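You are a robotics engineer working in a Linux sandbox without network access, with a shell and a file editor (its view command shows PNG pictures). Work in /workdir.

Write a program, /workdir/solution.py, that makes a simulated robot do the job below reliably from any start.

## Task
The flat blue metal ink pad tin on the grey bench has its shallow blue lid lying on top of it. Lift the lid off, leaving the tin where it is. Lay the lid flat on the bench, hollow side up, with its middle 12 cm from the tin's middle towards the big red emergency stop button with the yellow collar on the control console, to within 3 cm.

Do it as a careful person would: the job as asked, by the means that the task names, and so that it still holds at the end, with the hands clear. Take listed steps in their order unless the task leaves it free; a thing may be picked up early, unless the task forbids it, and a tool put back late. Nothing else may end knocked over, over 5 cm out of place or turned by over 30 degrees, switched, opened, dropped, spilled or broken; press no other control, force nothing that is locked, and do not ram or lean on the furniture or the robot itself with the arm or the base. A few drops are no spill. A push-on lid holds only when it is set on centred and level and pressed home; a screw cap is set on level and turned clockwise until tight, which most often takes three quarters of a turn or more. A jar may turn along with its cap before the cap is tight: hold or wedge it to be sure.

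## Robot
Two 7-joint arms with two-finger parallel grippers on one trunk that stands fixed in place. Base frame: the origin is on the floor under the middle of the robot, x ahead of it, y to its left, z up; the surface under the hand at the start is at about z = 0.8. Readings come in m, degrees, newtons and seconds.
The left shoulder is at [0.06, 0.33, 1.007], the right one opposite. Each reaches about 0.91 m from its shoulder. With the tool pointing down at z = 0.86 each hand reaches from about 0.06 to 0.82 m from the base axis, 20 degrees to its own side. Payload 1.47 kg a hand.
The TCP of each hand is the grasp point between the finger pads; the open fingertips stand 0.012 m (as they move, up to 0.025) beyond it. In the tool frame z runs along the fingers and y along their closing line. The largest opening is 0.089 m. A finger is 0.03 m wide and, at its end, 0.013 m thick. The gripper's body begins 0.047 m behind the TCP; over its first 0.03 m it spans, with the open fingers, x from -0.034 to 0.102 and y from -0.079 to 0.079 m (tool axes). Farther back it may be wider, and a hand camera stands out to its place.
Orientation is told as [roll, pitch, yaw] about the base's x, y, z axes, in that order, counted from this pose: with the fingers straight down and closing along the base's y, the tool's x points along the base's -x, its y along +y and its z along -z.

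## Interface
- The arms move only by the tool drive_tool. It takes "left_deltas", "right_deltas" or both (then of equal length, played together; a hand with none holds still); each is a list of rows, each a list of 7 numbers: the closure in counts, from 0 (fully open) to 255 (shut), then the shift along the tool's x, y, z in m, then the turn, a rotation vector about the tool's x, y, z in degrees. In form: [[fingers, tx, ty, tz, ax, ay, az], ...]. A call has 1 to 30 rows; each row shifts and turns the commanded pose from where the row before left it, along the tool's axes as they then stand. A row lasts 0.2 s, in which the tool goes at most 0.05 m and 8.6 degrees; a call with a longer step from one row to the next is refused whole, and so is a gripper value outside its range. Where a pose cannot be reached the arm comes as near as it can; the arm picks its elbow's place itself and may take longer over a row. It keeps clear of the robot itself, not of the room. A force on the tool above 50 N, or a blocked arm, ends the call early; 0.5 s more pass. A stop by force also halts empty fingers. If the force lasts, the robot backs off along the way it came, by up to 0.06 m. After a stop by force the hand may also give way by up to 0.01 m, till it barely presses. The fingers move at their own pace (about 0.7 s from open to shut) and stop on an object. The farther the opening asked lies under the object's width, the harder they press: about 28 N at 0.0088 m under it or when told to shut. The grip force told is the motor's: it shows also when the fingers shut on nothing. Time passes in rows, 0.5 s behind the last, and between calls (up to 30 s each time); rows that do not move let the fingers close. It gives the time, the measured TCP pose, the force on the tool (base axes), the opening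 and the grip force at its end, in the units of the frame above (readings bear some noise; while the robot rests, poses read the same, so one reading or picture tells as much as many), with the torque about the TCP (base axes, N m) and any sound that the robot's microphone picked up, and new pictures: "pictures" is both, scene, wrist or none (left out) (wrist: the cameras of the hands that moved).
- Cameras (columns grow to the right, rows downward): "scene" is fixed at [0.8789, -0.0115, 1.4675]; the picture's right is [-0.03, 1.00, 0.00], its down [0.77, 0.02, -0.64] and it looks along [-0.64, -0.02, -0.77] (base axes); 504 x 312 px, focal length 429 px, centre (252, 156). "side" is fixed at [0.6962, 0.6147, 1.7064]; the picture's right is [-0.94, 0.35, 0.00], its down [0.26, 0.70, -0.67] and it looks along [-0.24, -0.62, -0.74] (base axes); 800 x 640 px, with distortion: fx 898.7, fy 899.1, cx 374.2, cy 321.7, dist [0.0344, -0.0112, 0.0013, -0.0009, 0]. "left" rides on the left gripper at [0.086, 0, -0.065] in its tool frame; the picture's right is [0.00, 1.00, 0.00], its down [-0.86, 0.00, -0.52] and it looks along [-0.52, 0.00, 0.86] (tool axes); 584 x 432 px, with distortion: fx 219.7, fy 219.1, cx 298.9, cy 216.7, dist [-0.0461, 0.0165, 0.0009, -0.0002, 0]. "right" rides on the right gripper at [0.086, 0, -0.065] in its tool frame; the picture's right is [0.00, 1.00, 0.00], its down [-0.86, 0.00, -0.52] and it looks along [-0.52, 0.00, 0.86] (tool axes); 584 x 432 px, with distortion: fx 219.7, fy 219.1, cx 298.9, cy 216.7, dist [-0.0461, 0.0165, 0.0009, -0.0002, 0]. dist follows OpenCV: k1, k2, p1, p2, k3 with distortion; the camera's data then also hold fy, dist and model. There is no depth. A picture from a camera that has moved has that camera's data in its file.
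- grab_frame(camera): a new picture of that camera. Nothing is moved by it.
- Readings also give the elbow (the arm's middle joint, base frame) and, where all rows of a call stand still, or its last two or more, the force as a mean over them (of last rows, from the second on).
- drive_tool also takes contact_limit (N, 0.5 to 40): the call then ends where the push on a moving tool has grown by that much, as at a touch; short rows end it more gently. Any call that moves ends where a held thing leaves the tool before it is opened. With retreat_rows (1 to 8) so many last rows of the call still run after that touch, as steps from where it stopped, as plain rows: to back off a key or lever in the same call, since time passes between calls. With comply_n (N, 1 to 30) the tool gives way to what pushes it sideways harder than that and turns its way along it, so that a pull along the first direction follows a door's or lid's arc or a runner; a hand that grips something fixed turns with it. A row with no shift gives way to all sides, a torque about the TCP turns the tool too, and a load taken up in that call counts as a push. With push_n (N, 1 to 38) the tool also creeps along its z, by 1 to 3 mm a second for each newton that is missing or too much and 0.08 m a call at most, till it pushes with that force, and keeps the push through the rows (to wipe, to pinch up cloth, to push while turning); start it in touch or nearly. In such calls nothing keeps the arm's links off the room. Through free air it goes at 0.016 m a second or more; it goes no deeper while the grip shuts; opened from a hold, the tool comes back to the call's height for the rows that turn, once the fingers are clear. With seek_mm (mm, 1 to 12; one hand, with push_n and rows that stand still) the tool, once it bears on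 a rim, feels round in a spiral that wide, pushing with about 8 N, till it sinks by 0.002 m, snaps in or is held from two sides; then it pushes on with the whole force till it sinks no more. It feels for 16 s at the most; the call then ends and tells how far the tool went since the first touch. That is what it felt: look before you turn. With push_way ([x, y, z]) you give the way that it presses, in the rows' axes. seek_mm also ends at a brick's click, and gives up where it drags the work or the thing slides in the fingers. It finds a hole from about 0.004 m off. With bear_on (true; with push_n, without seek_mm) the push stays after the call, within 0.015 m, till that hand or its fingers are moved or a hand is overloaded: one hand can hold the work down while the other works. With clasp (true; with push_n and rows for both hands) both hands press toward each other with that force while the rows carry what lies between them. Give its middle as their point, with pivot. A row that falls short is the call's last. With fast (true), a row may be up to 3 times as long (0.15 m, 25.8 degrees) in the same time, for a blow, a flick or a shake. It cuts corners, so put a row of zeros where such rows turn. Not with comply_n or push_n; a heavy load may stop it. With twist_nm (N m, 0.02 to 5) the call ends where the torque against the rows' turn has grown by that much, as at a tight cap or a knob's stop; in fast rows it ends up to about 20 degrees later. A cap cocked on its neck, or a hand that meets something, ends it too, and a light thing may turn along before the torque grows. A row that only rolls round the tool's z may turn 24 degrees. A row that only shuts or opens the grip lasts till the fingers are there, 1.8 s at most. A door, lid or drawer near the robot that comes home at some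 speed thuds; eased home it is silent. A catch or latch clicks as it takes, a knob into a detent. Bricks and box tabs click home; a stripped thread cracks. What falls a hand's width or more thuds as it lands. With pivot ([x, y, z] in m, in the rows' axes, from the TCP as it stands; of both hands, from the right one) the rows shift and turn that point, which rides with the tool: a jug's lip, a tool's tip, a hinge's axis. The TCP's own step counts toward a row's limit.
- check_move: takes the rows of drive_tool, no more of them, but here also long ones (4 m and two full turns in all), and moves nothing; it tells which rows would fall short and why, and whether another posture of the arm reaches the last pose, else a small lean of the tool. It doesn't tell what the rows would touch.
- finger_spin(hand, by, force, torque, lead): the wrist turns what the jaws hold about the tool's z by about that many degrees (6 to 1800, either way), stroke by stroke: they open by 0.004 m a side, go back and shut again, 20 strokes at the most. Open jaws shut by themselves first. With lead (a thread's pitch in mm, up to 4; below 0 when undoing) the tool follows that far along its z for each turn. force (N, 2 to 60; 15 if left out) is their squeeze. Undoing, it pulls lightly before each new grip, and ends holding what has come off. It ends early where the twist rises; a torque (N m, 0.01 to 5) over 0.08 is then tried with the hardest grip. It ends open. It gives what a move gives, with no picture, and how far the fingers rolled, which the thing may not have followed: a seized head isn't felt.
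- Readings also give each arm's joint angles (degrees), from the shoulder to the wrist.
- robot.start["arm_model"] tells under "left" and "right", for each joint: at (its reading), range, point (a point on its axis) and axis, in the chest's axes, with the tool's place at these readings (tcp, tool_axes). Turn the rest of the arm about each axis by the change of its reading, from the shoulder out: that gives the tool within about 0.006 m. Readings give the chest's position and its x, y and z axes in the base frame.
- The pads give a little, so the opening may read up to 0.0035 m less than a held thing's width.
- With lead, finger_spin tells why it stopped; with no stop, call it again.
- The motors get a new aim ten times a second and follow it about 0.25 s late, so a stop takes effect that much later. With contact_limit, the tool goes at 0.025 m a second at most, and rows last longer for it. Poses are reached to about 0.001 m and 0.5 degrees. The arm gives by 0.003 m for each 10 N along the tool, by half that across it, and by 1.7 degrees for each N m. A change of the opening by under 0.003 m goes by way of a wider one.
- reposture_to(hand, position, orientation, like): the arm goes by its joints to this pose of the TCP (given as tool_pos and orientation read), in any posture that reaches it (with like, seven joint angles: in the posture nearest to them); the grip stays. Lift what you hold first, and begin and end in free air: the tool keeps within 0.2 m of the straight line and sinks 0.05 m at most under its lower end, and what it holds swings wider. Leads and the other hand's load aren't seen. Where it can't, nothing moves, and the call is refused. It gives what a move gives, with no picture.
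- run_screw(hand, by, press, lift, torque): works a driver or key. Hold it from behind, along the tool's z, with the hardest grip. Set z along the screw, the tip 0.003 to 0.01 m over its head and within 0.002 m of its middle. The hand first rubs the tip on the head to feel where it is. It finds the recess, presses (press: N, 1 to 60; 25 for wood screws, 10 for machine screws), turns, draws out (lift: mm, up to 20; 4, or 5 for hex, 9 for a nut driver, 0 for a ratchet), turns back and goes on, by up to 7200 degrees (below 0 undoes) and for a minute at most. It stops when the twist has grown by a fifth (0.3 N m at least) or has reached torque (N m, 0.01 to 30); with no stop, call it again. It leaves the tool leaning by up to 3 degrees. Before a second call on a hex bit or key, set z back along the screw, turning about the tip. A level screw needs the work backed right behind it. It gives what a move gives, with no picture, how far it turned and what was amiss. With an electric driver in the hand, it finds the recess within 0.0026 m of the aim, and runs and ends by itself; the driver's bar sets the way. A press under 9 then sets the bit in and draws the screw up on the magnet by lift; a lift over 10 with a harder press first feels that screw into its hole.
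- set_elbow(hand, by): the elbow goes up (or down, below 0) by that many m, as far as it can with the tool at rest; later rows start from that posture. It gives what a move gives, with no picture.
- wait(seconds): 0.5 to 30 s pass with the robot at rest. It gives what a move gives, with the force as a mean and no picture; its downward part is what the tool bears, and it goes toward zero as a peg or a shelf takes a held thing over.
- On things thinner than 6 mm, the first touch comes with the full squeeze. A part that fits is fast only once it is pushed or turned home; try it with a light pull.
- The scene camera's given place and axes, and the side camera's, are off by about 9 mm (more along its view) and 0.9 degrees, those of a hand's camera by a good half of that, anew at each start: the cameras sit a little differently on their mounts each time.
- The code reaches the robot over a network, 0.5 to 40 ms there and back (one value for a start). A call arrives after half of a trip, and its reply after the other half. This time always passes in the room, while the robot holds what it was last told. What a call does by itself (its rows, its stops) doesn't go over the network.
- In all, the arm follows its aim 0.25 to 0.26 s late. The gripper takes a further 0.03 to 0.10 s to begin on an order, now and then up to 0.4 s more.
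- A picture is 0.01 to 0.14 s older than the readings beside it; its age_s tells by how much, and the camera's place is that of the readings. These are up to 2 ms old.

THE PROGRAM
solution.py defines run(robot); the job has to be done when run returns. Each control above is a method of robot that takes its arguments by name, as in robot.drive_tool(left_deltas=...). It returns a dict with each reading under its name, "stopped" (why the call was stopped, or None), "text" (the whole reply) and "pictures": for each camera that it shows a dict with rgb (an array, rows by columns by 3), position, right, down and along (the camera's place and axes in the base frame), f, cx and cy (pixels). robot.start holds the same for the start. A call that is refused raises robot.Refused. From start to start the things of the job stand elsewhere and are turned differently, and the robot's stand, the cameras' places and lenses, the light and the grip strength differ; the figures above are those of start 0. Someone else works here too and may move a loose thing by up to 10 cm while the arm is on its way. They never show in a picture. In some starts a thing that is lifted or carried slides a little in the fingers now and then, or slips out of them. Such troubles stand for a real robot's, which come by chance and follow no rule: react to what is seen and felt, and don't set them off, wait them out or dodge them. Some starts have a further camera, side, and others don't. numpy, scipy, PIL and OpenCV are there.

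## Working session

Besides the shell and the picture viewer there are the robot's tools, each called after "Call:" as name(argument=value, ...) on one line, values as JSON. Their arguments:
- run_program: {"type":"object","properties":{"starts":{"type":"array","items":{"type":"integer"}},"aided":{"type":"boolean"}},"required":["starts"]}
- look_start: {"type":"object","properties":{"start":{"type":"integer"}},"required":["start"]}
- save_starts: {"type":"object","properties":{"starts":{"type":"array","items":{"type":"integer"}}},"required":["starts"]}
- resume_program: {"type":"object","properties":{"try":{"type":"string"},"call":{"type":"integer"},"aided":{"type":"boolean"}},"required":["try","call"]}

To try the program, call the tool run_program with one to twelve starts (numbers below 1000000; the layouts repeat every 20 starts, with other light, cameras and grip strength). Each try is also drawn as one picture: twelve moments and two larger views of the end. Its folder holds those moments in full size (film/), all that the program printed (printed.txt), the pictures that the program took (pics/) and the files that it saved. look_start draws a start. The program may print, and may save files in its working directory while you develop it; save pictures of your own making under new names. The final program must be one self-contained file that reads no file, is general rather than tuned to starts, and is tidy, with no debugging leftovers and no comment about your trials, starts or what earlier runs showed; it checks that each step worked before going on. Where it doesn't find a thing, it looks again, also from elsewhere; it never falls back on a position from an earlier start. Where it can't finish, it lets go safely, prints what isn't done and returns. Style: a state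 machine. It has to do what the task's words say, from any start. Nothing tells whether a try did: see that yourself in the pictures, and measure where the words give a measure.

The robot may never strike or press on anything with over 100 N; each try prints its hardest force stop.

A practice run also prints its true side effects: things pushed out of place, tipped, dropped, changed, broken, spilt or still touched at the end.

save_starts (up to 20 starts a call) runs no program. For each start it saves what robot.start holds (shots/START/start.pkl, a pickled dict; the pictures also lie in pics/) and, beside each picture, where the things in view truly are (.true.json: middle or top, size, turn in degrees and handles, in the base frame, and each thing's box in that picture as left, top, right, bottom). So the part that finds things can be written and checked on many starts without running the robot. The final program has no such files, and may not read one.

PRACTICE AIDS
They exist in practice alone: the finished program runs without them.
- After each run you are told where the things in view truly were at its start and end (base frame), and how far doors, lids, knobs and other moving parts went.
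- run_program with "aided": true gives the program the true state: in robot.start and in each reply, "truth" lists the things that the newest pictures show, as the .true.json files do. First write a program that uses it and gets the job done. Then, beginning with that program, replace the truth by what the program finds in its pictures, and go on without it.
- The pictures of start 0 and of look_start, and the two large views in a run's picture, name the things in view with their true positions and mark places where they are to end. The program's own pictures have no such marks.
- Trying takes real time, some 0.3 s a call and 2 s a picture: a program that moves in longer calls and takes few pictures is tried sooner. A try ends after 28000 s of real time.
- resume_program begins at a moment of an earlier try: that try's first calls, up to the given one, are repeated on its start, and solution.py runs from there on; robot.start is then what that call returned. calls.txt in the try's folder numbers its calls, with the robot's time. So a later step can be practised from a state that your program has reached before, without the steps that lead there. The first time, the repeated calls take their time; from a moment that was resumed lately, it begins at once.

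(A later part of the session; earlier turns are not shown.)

View /workdir/pics/m_right0.png

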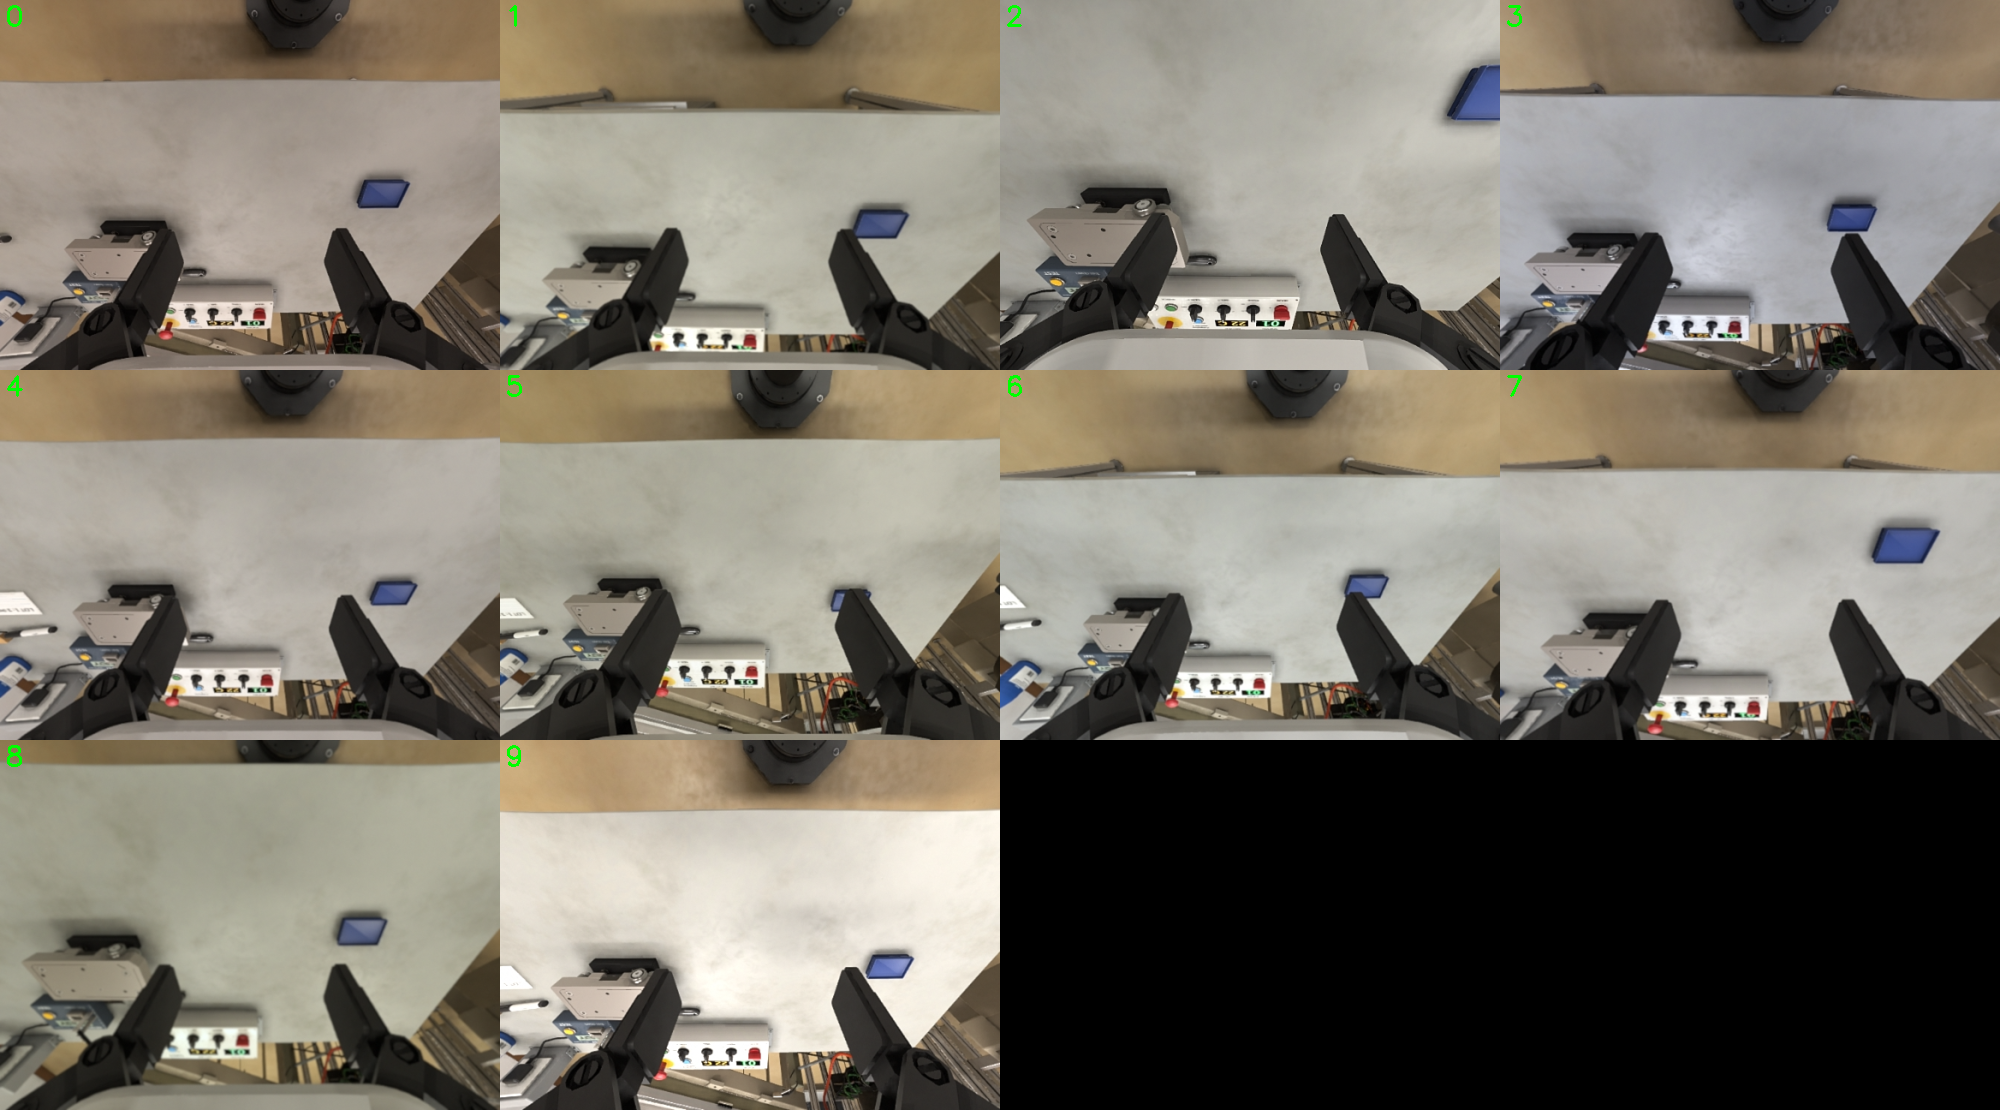

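View /workdir/pics/m_left0.png

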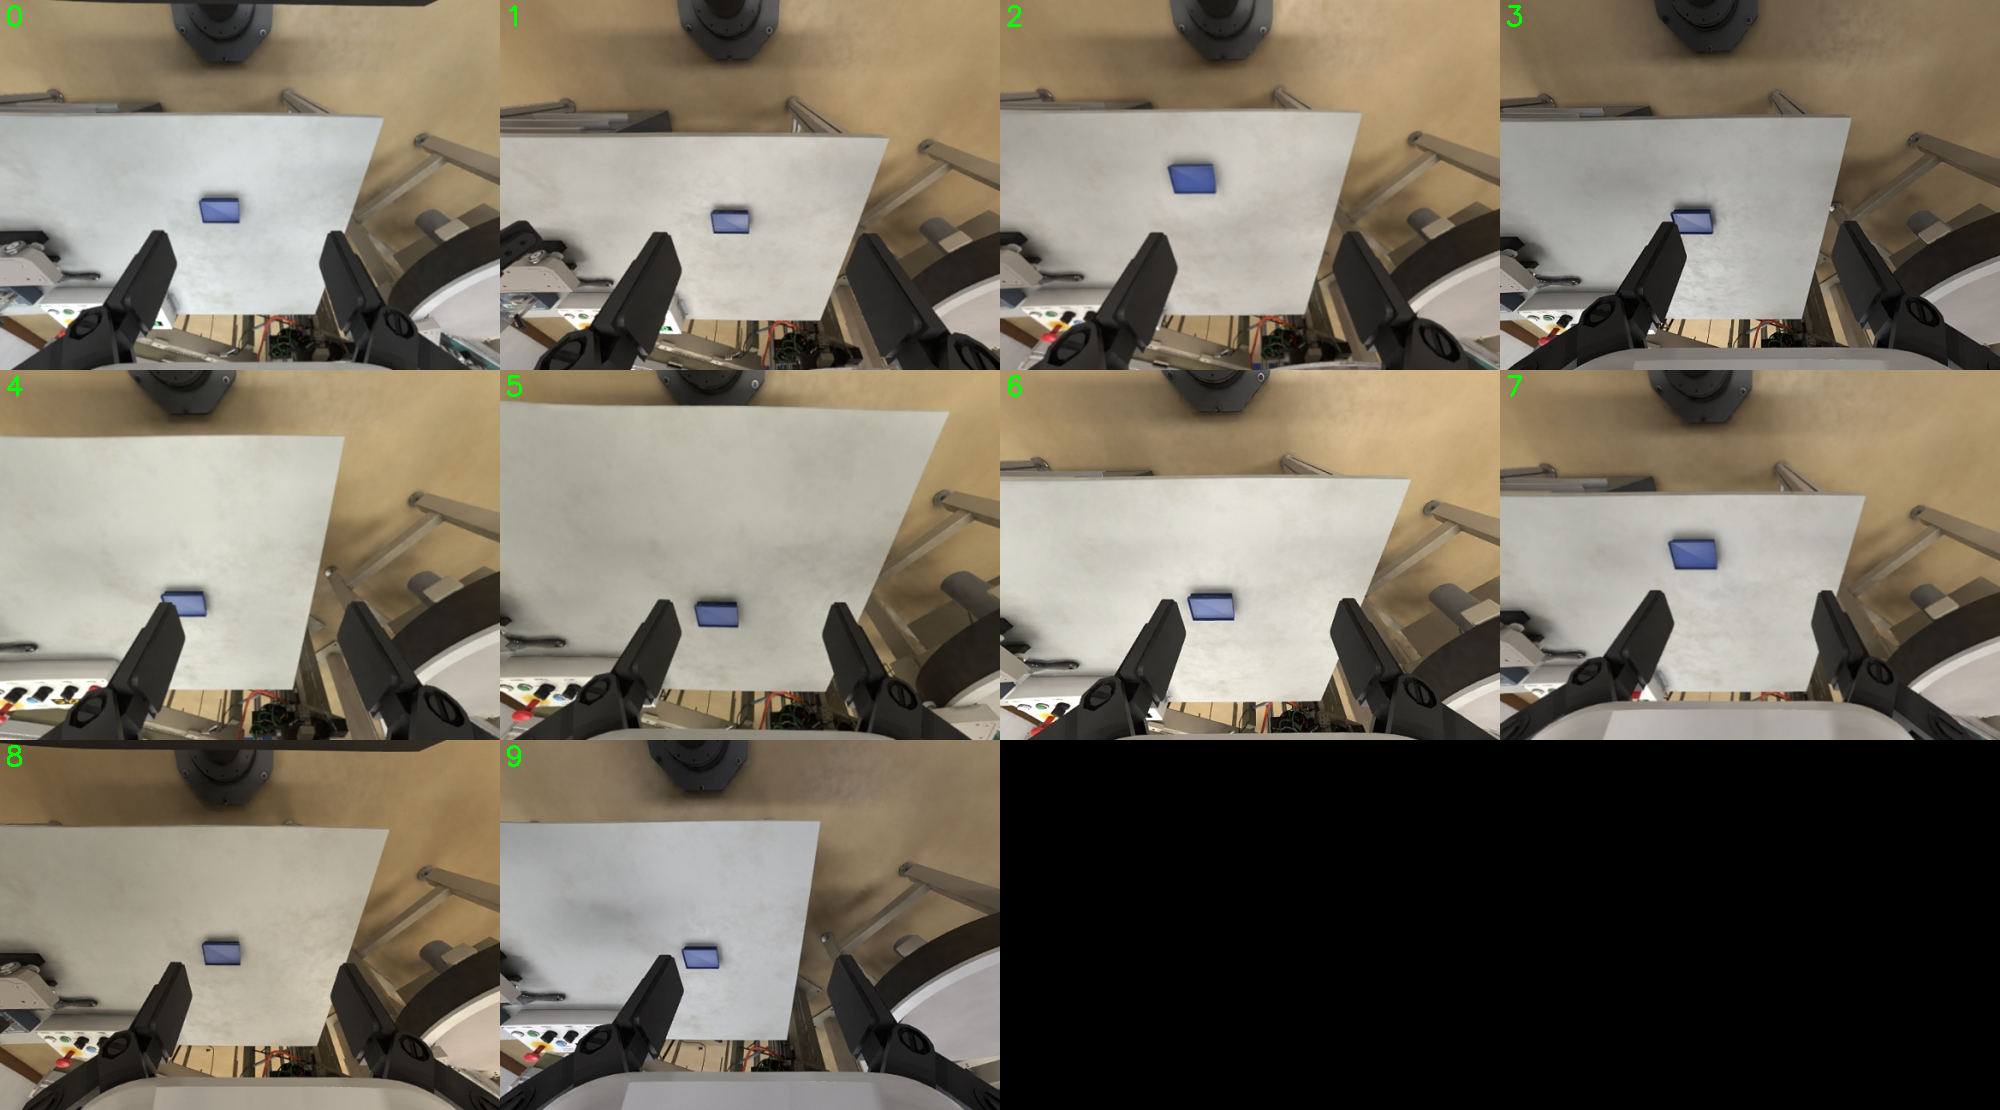

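View /workdir/pics/m_scene0.png

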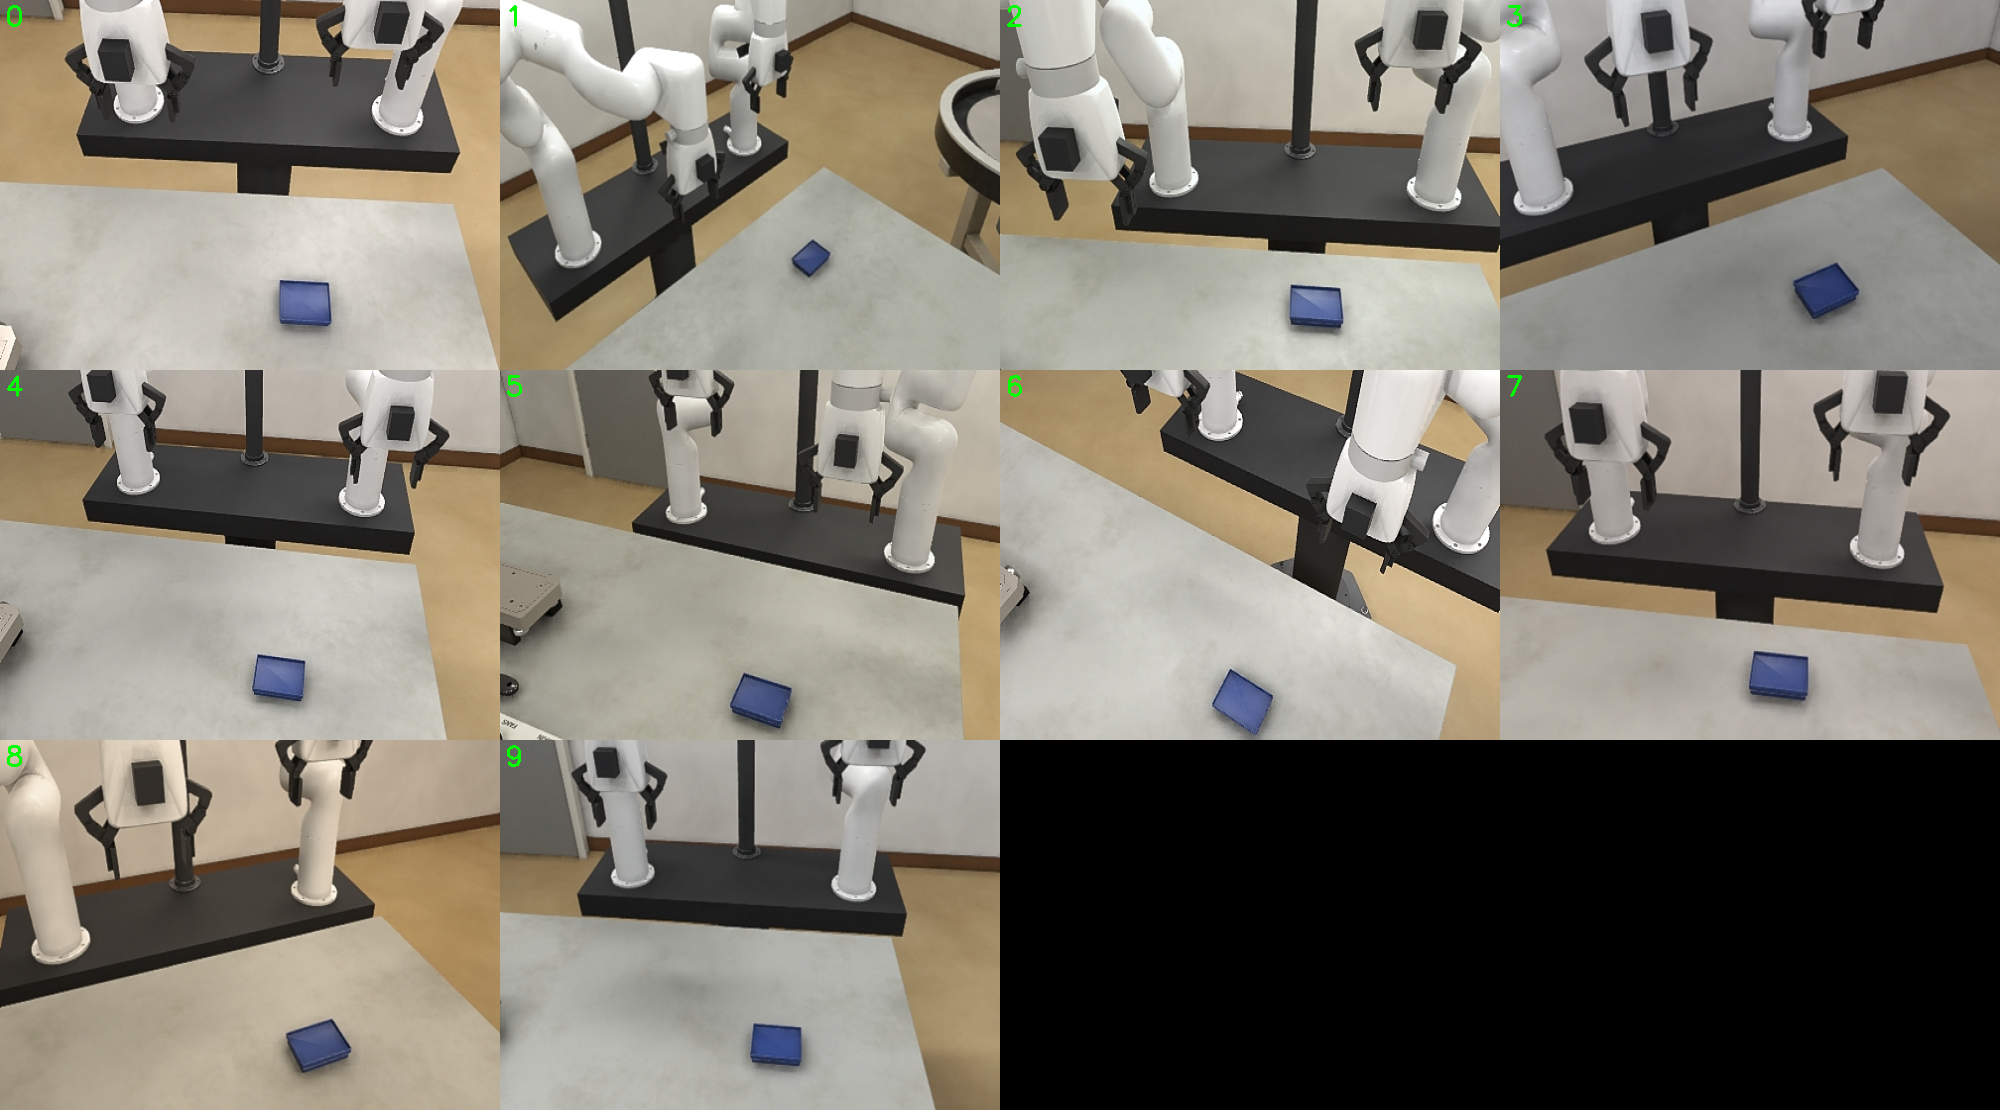

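View /workdir/pics/m_side0.png

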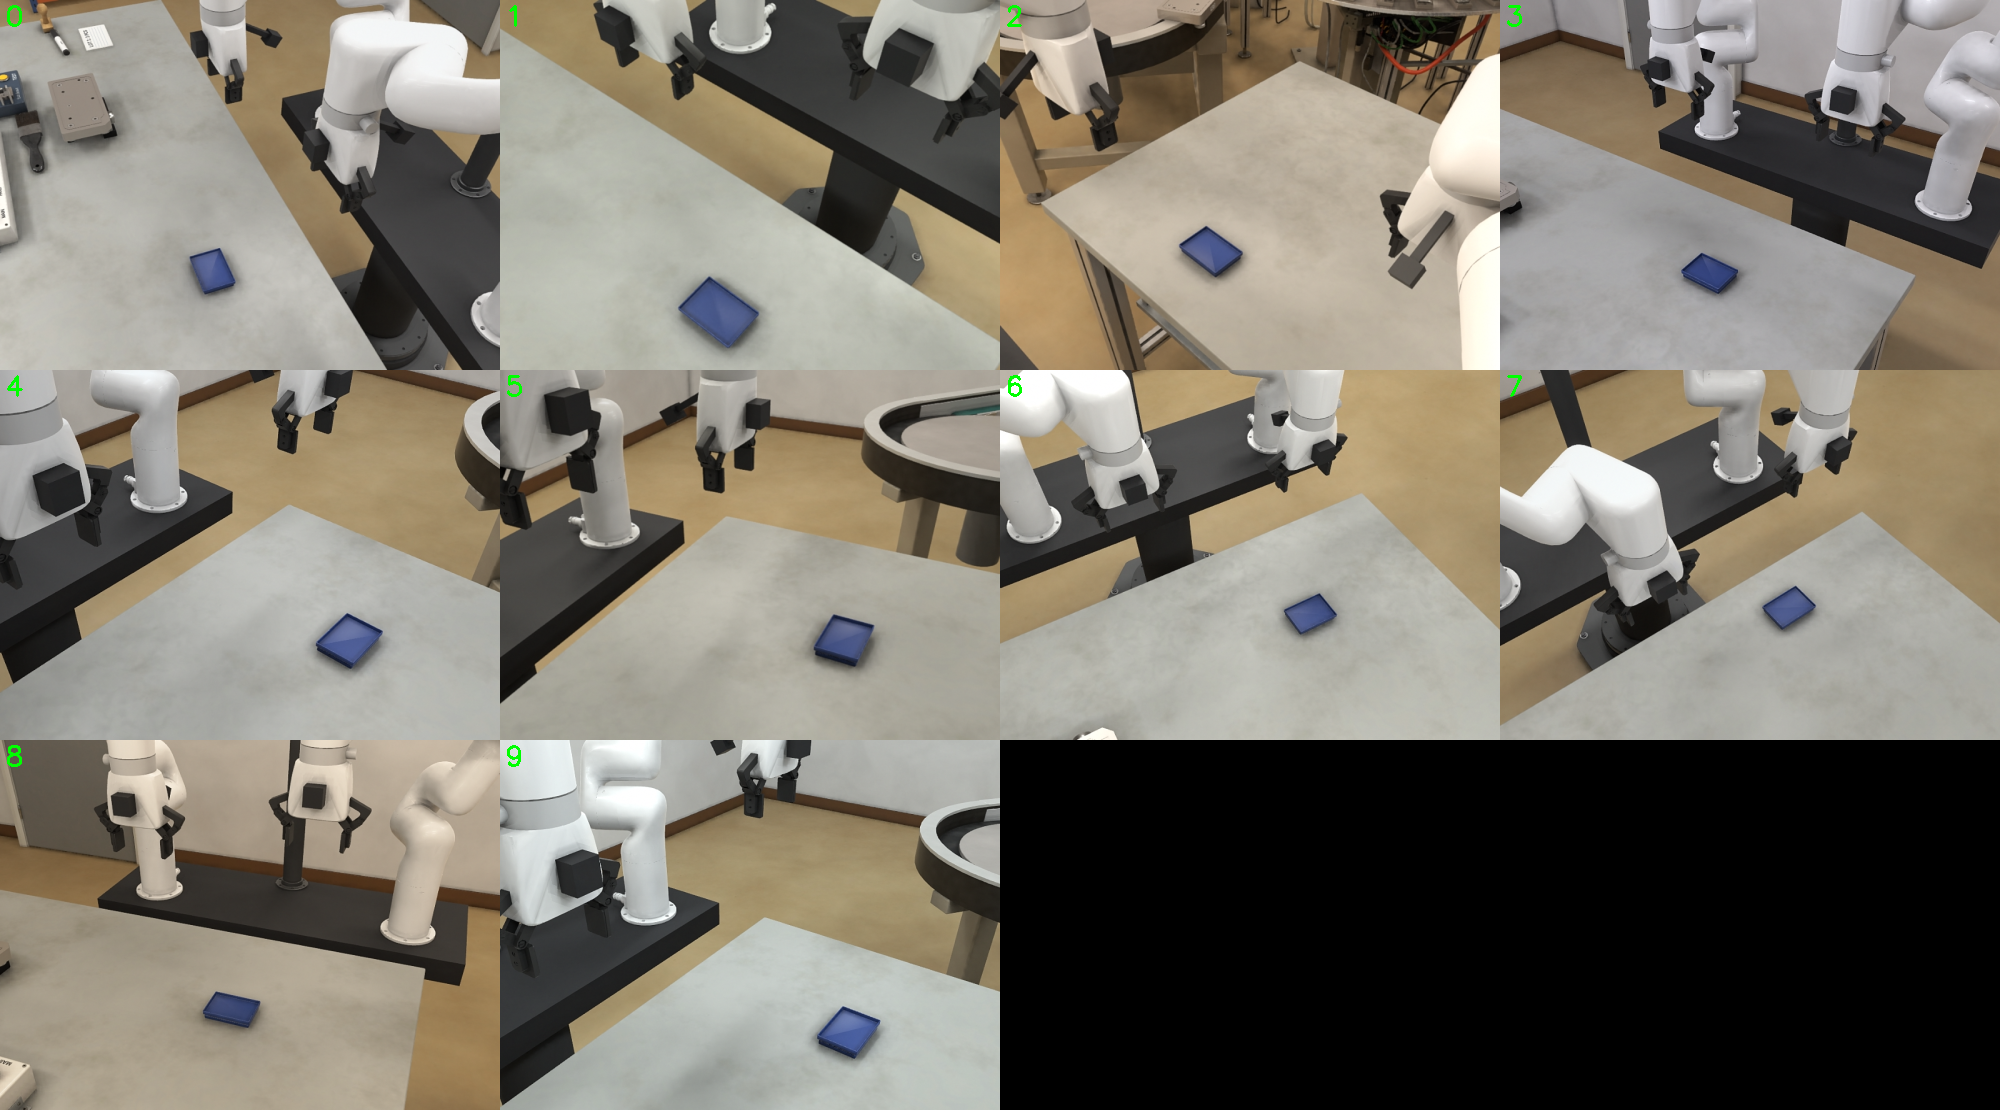

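```bash
cd /workdir; cat > zoom.py <<'E'
import pickle,numpy as np,cv2,json
ims=[]
for i in range(20):
    s=pickle.load(open(f'shots/{i}/start.pkl','rb'))
    im=s['pictures']['side']['rgb'][:,:,::-1]
    t=[t for t in json.load(open(f'shots/{i}/pics/000_side.true.json'))['things'] if t['name']=='ink pad lid']
    if not t: ims.append(np.zeros((400,400,3),np.uint8)); continue
    b=t[0]['box']; c=((b[0]+b[2])//2,(b[1]+b[3])//2)
    p=cv2.getRectSubPix(np.ascontiguousarray(im),(140,140),c)
    p=cv2.resize(p,(400,400),interpolation=cv2.INTER_CUBIC)
    p=(255*(p/255.)**0.7).astype(np.uint8)
    cv2.putText(p,str(i),(5,25),0,0.9,(0,255,0),2)
    ims.append(p)
cv2.imwrite('pics/z.png',np.vstack([np.hstack(ims[k*5:k*5+5]) for k in range(4)]))
E
python3 zoom.py
```

```text
(no output)
```

View /workdir/pics/z.png

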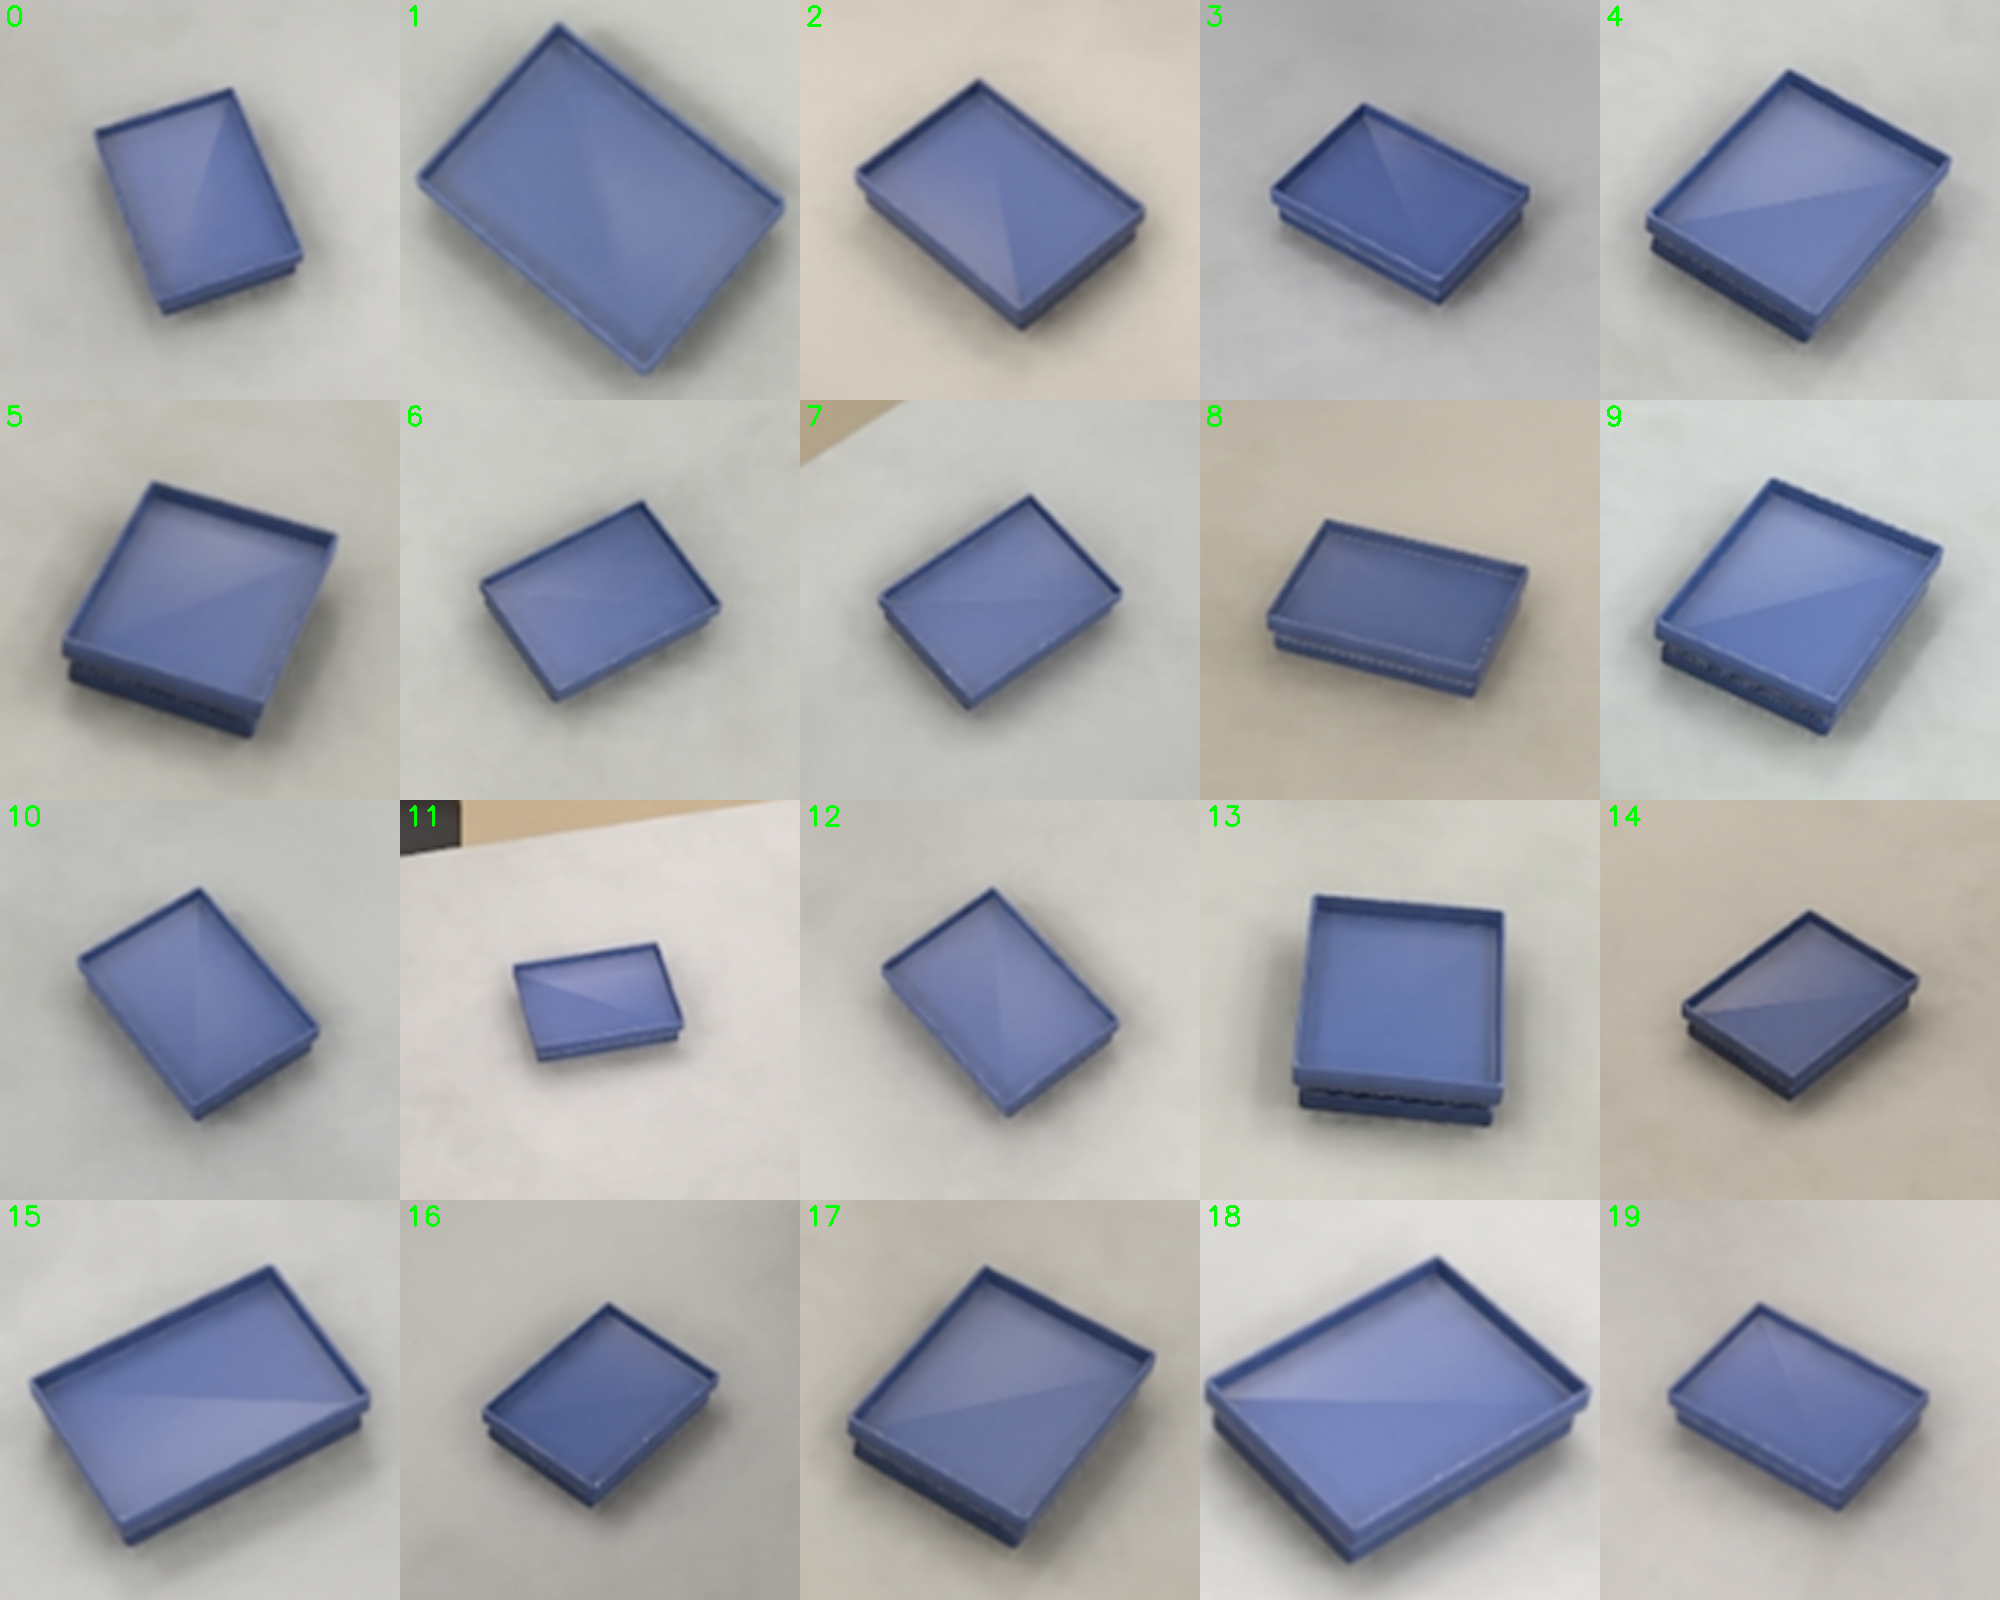

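```bash
cd /workdir; cat > solution.py <<'E'
import numpy as np, pickle
from scipy.spatial.transform import Rotation as Rot
R0=np.diag([-1.,1,-1])
def ori(r,p,y): return Rot.from_euler('xyz',[r,p,y],degrees=True).as_matrix()@R0
class A:
    def __init__(s,robot): s.r=robot; s.last=robot.start; s.g={'left':0,'right':0}; s.log=[]
    def pose(s,h): return np.array(s.last[h+'_tool_pos']),ori(*s.last[h+'_orientation'])
    def rows(s,h,p,R,step=0.04,turn=8,g=None,n=None):
        p0,Ra=s.pose(h); rv=Rot.from_matrix(Ra.T@R).as_rotvec(); d=np.array(p)-p0
        n=n or max(1,int(np.ceil(max(np.linalg.norm(d)/step,np.degrees(np.linalg.norm(rv))/turn))))
        if g is not None: s.g[h]=g
        out=[]
        for i in range(n):
            Ri=Ra@Rot.from_rotvec(rv*i/n).as_matrix()
            out.append([s.g[h],*map(float,Ri.T@d/n),*map(float,np.degrees(rv)/n)])
        return out
    def go(s,h,p,R,step=0.04,g=None,pics=None,**k):
        rows=s.rows(h,p,R,step,g=g)
        if pics: k['pictures']=pics
        s.last=s.r.drive_tool(**{h+'_deltas':rows},**k)
        l=s.last
        print(h,np.round(p,4),'->',l[h+'_tool_pos'],l[h+'_orientation'],'F',l[h+'_ft_force'],'gap',l[h+'_finger_gap'],l[h+'_finger_force'],l[h+'_joint angles'],l['stopped'],l['time_s'])
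        if pics: s.log.append(l)
        return l
def run(robot):
    a=A(robot)
    print(a.go('right',[0.5,-0.25,1.1],ori(0,-30,-20),pics='wrist')['text'])
    a.go('left',[0.5,0.15,1.1],ori(0,-30,-30),pics='wrist')
    a.go('right',[0.62,-0.4,1.08],ori(0,-15,-20),pics='wrist')
    a.go('right',[0.4,-0.3,1.1],ori(0,0,0))
    a.go('left',[0.545,0.07,1.0],ori(0,0,90),pics='both')
    for x in [0.68,0.69,0.70,0.71]:
        r=robot.check_move(left_deltas=a.rows('left',[x,-0.026,0.83],ori(0,0,90),n=4))
        print(x,r)
    a.go('left',[0.545,0.07,0.92],ori(0,0,90),pics='wrist')
    a.go('left',[0.545,0.07,0.87],ori(0,0,90),pics='wrist')
    a.go('left',[0.545,0.07,0.845],ori(0,0,90),pics='wrist')
    a.go('left',[0.545,0.07,0.87],ori(0,0,90))
    a.go('left',[0.612,-0.03,0.87],ori(0,0,90),pics='wrist')
    for g in [0,30,60,80,100,130,255]:
        a.go('left',[0.612,-0.03,0.835],ori(0,0,90),g=g)
        a.go('left',[0.612,-0.03,0.835],ori(0,0,90),g=g)
        l=a.go('left',[0.612,-0.03,0.806],ori(0,0,90),step=0.001,contact_limit=2)
        if g==0: print(l['text'])
        l=robot.wait(seconds=0.5); a.last=l
        print('   rest',l['left_tool_pos'],l['left_ft_force'])
        a.go('left',[0.612,-0.03,0.835],ori(0,0,90))
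    a.go('left',[0.612,-0.03,0.95],ori(0,0,90),g=0)
    pickle.dump(a.log,open('log.pkl','wb'))
E
```

```text
(no output)
```

Call:
run_program(starts=[0], aided=true)

```text
start 0: the program ran to its end; ended at 72 s after 50 calls; force stops 0; side effects: none; picture: runs/002_start0/film.png
truly, at the start (base frame, m): ink pad lid middle [0.545, 0.07, 0.815], turned -90.0 degrees; grey bench top top [0.7, -0.32, 0.8], turned -90.0 degrees; ink pad middle [0.545, 0.07, 0.805], turned -90.0 degrees; work carrier middle [0.679, -0.47, 0.837], turned -90.0 degrees
truly, at the end (base frame, m): ink pad lid middle [0.545, 0.07, 0.815], turned -90.0 degrees; grey bench top top [0.7, -0.32, 0.8], turned -90.0 degrees; ink pad middle [0.545, 0.07, 0.805], turned -90.0 degrees; main switch middle [0.918, -0.18, 0.865], turned to 90.0 degrees (shut 0.0, open 90.0); fan switch middle [0.918, -0.245, 0.865], turned to 0.0 degrees (shut 0.0, open 120.0); work carrier middle [0.679, -0.47, 0.837], turned -90.0 degrees; belt switch middle [0.918, -0.313, 0.865], turned to 0.0 degrees (shut -50.0, open 50.0)
truly, parts that move: tester contact arm turns from 0 (shut) to 150 (open) degrees: 150 at the start, 150 to 150 on the way, 150 at the end; table direction switch turns from 0 (shut) to 90 (open) degrees: 0 at the start, 0 to 0 on the way, 0 at the end; index button slides from 0 (shut) to 4 (open) mm: -0 at the start, -0 to -0 on the way, -0 at the end; belt switch turns from -50 (shut) to 50 (open) degrees: 0 at the start, 0 to 0 on the way, 0 at the end; home button slides from 0 (shut) to 4 (open) mm: -0 at the start, -0 to -0 on the way, -0 at the end; fan switch turns from 0 (shut) to 120 (open) degrees: 0 at the start, 0 to 0 on the way,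 0 at the end; reset button slides from 0 (shut) to 4 (open) mm: -0 at the start, -0 to -0 on the way, -0 at the end; test button slides from 0 (shut) to 4 (open) mm: -0 at the start, -0 to -0 on the way, -0 at the end
gap 0.054 0.0 [47.5, 47.4, -22.1, 72.5, 18.3, 63.5, -66.3] None 50.5
left [ 0.612 -0.03   0.806] -> [0.6131, -0.0301, 0.8224] [0.0, -0.2, 90.0] F [1.7, 0.0, -0.3] gap 0.054 0.8 [47.4, 48.5, -21.8, 72.7, 18.2, 62.2, -66.2] stopped in row 15 (left hand): the force on the tool changed by as much as was asked; the commanded pose now lies on the row's line, as far along as the tool got 54.1
   rest [0.6132, -0.0301, 0.8224] [-0.7, -0.4, 0.2]
left [ 0.612 -0.03   0.835] -> [0.6116, -0.0283, 0.8332] [0.0, -0.2, 90.1] F [0.2, -0.7, -0.3] gap 0.054 0.2 [47.6, 47.2, -22.0, 73.2, 17.7, 63.0, -66.0] None 55.8
left [ 0.612 -0.03   0.835] -> [0.6119, -0.0308, 0.8363] [-0.1, 0.3, 90.0] F [0.3, -0.5, -0.2] gap 0.0442 0.1 [47.4, 47.0, -21.8, 73.0, 18.0, 63.1, -66.1] None 57.0
left [ 0.612 -0.03   0.835] -> [0.6128, -0.0296, 0.8351] [0.0, -0.2, 90.1] F [0.1, -1.0, 0.2] gap 0.0442 0.0 [47.4, 47.5, -21.9, 72.4, 17.7, 63.5, -65.9] None 57.7
left [ 0.612 -0.03   0.806] -> [0.6116, -0.0307, 0.8236] [0.0, -0.2, 90.0] F [0.4, -0.5, 1.2] gap 0.0442 0.2 [47.4, 48.1, -21.5, 73.1, 17.8, 62.1, -65.9] stopped in row 15 (left hand): the force on the tool changed by as much as was asked; the commanded pose now lies on the row's line, as far along as the tool got 61.2
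   rest [0.6116, -0.0307, 0.8237] [-0.2, 0.0, -0.6]
left [ 0.612 -0.03   0.835] -> [0.6122, -0.0296, 0.8339] [0.0, 0.3, 90.1] F [-0.2, -0.9, 0.5] gap 0.0442 0.0 [47.1, 47.1, -21.4, 73.1, 17.7, 62.8, -66.1] None 62.9
left [ 0.612 -0.03   0.835] -> [0.6119, -0.0308, 0.8354] [0.0, -0.2, 89.7] F [-0.1, -0.1, -0.5] gap 0.0001 22.8 [47.2, 47.4, -21.4, 72.4, 17.3, 63.5, -65.9] None 64.2
left [ 0.612 -0.03   0.835] -> [0.612, -0.03, 0.835] [0.0, 0.1, 90.0] F [-0.5, -0.4, 0.6] gap 0.0001 22.7 [47.1, 47.1, -21.4, 72.9, 17.5, 63.1, -65.9] None 64.9
left [ 0.612 -0.03   0.806] -> [0.6122, -0.0299, 0.8245] [0.0, 0.1, 90.0] F [-0.2, 0.1, 1.3] gap 0.0001 22.5 [47.0, 47.9, -21.0, 73.4, 17.6, 61.9, -66.0] stopped in row 13 (left hand): the force on the tool changed by as much as was asked; the commanded pose now lies on the row's line, as far along as the tool got 68.1
   rest [0.6123, -0.0299, 0.8245] [0.5, -0.3, 0.3]
left [ 0.612 -0.03   0.835] -> [0.6117, -0.0294, 0.8343] [0.0, 0.1, 90.0] F [0.1, -0.3, -0.5] gap 0.0001 22.7 [47.0, 46.9, -21.1, 73.2, 17.3, 62.8, -65.8] None 69.8
left [ 0.612 -0.03   0.95 ] -> [0.6122, -0.0307, 0.9517] [0.1, 0.2, 90.0] F [0.3, -0.1, -0.1] gap 0.0887 0.1 [44.8, 42.7, -20.6, 60.4, 14.3, 79.2, -63.5] None 71.7
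```

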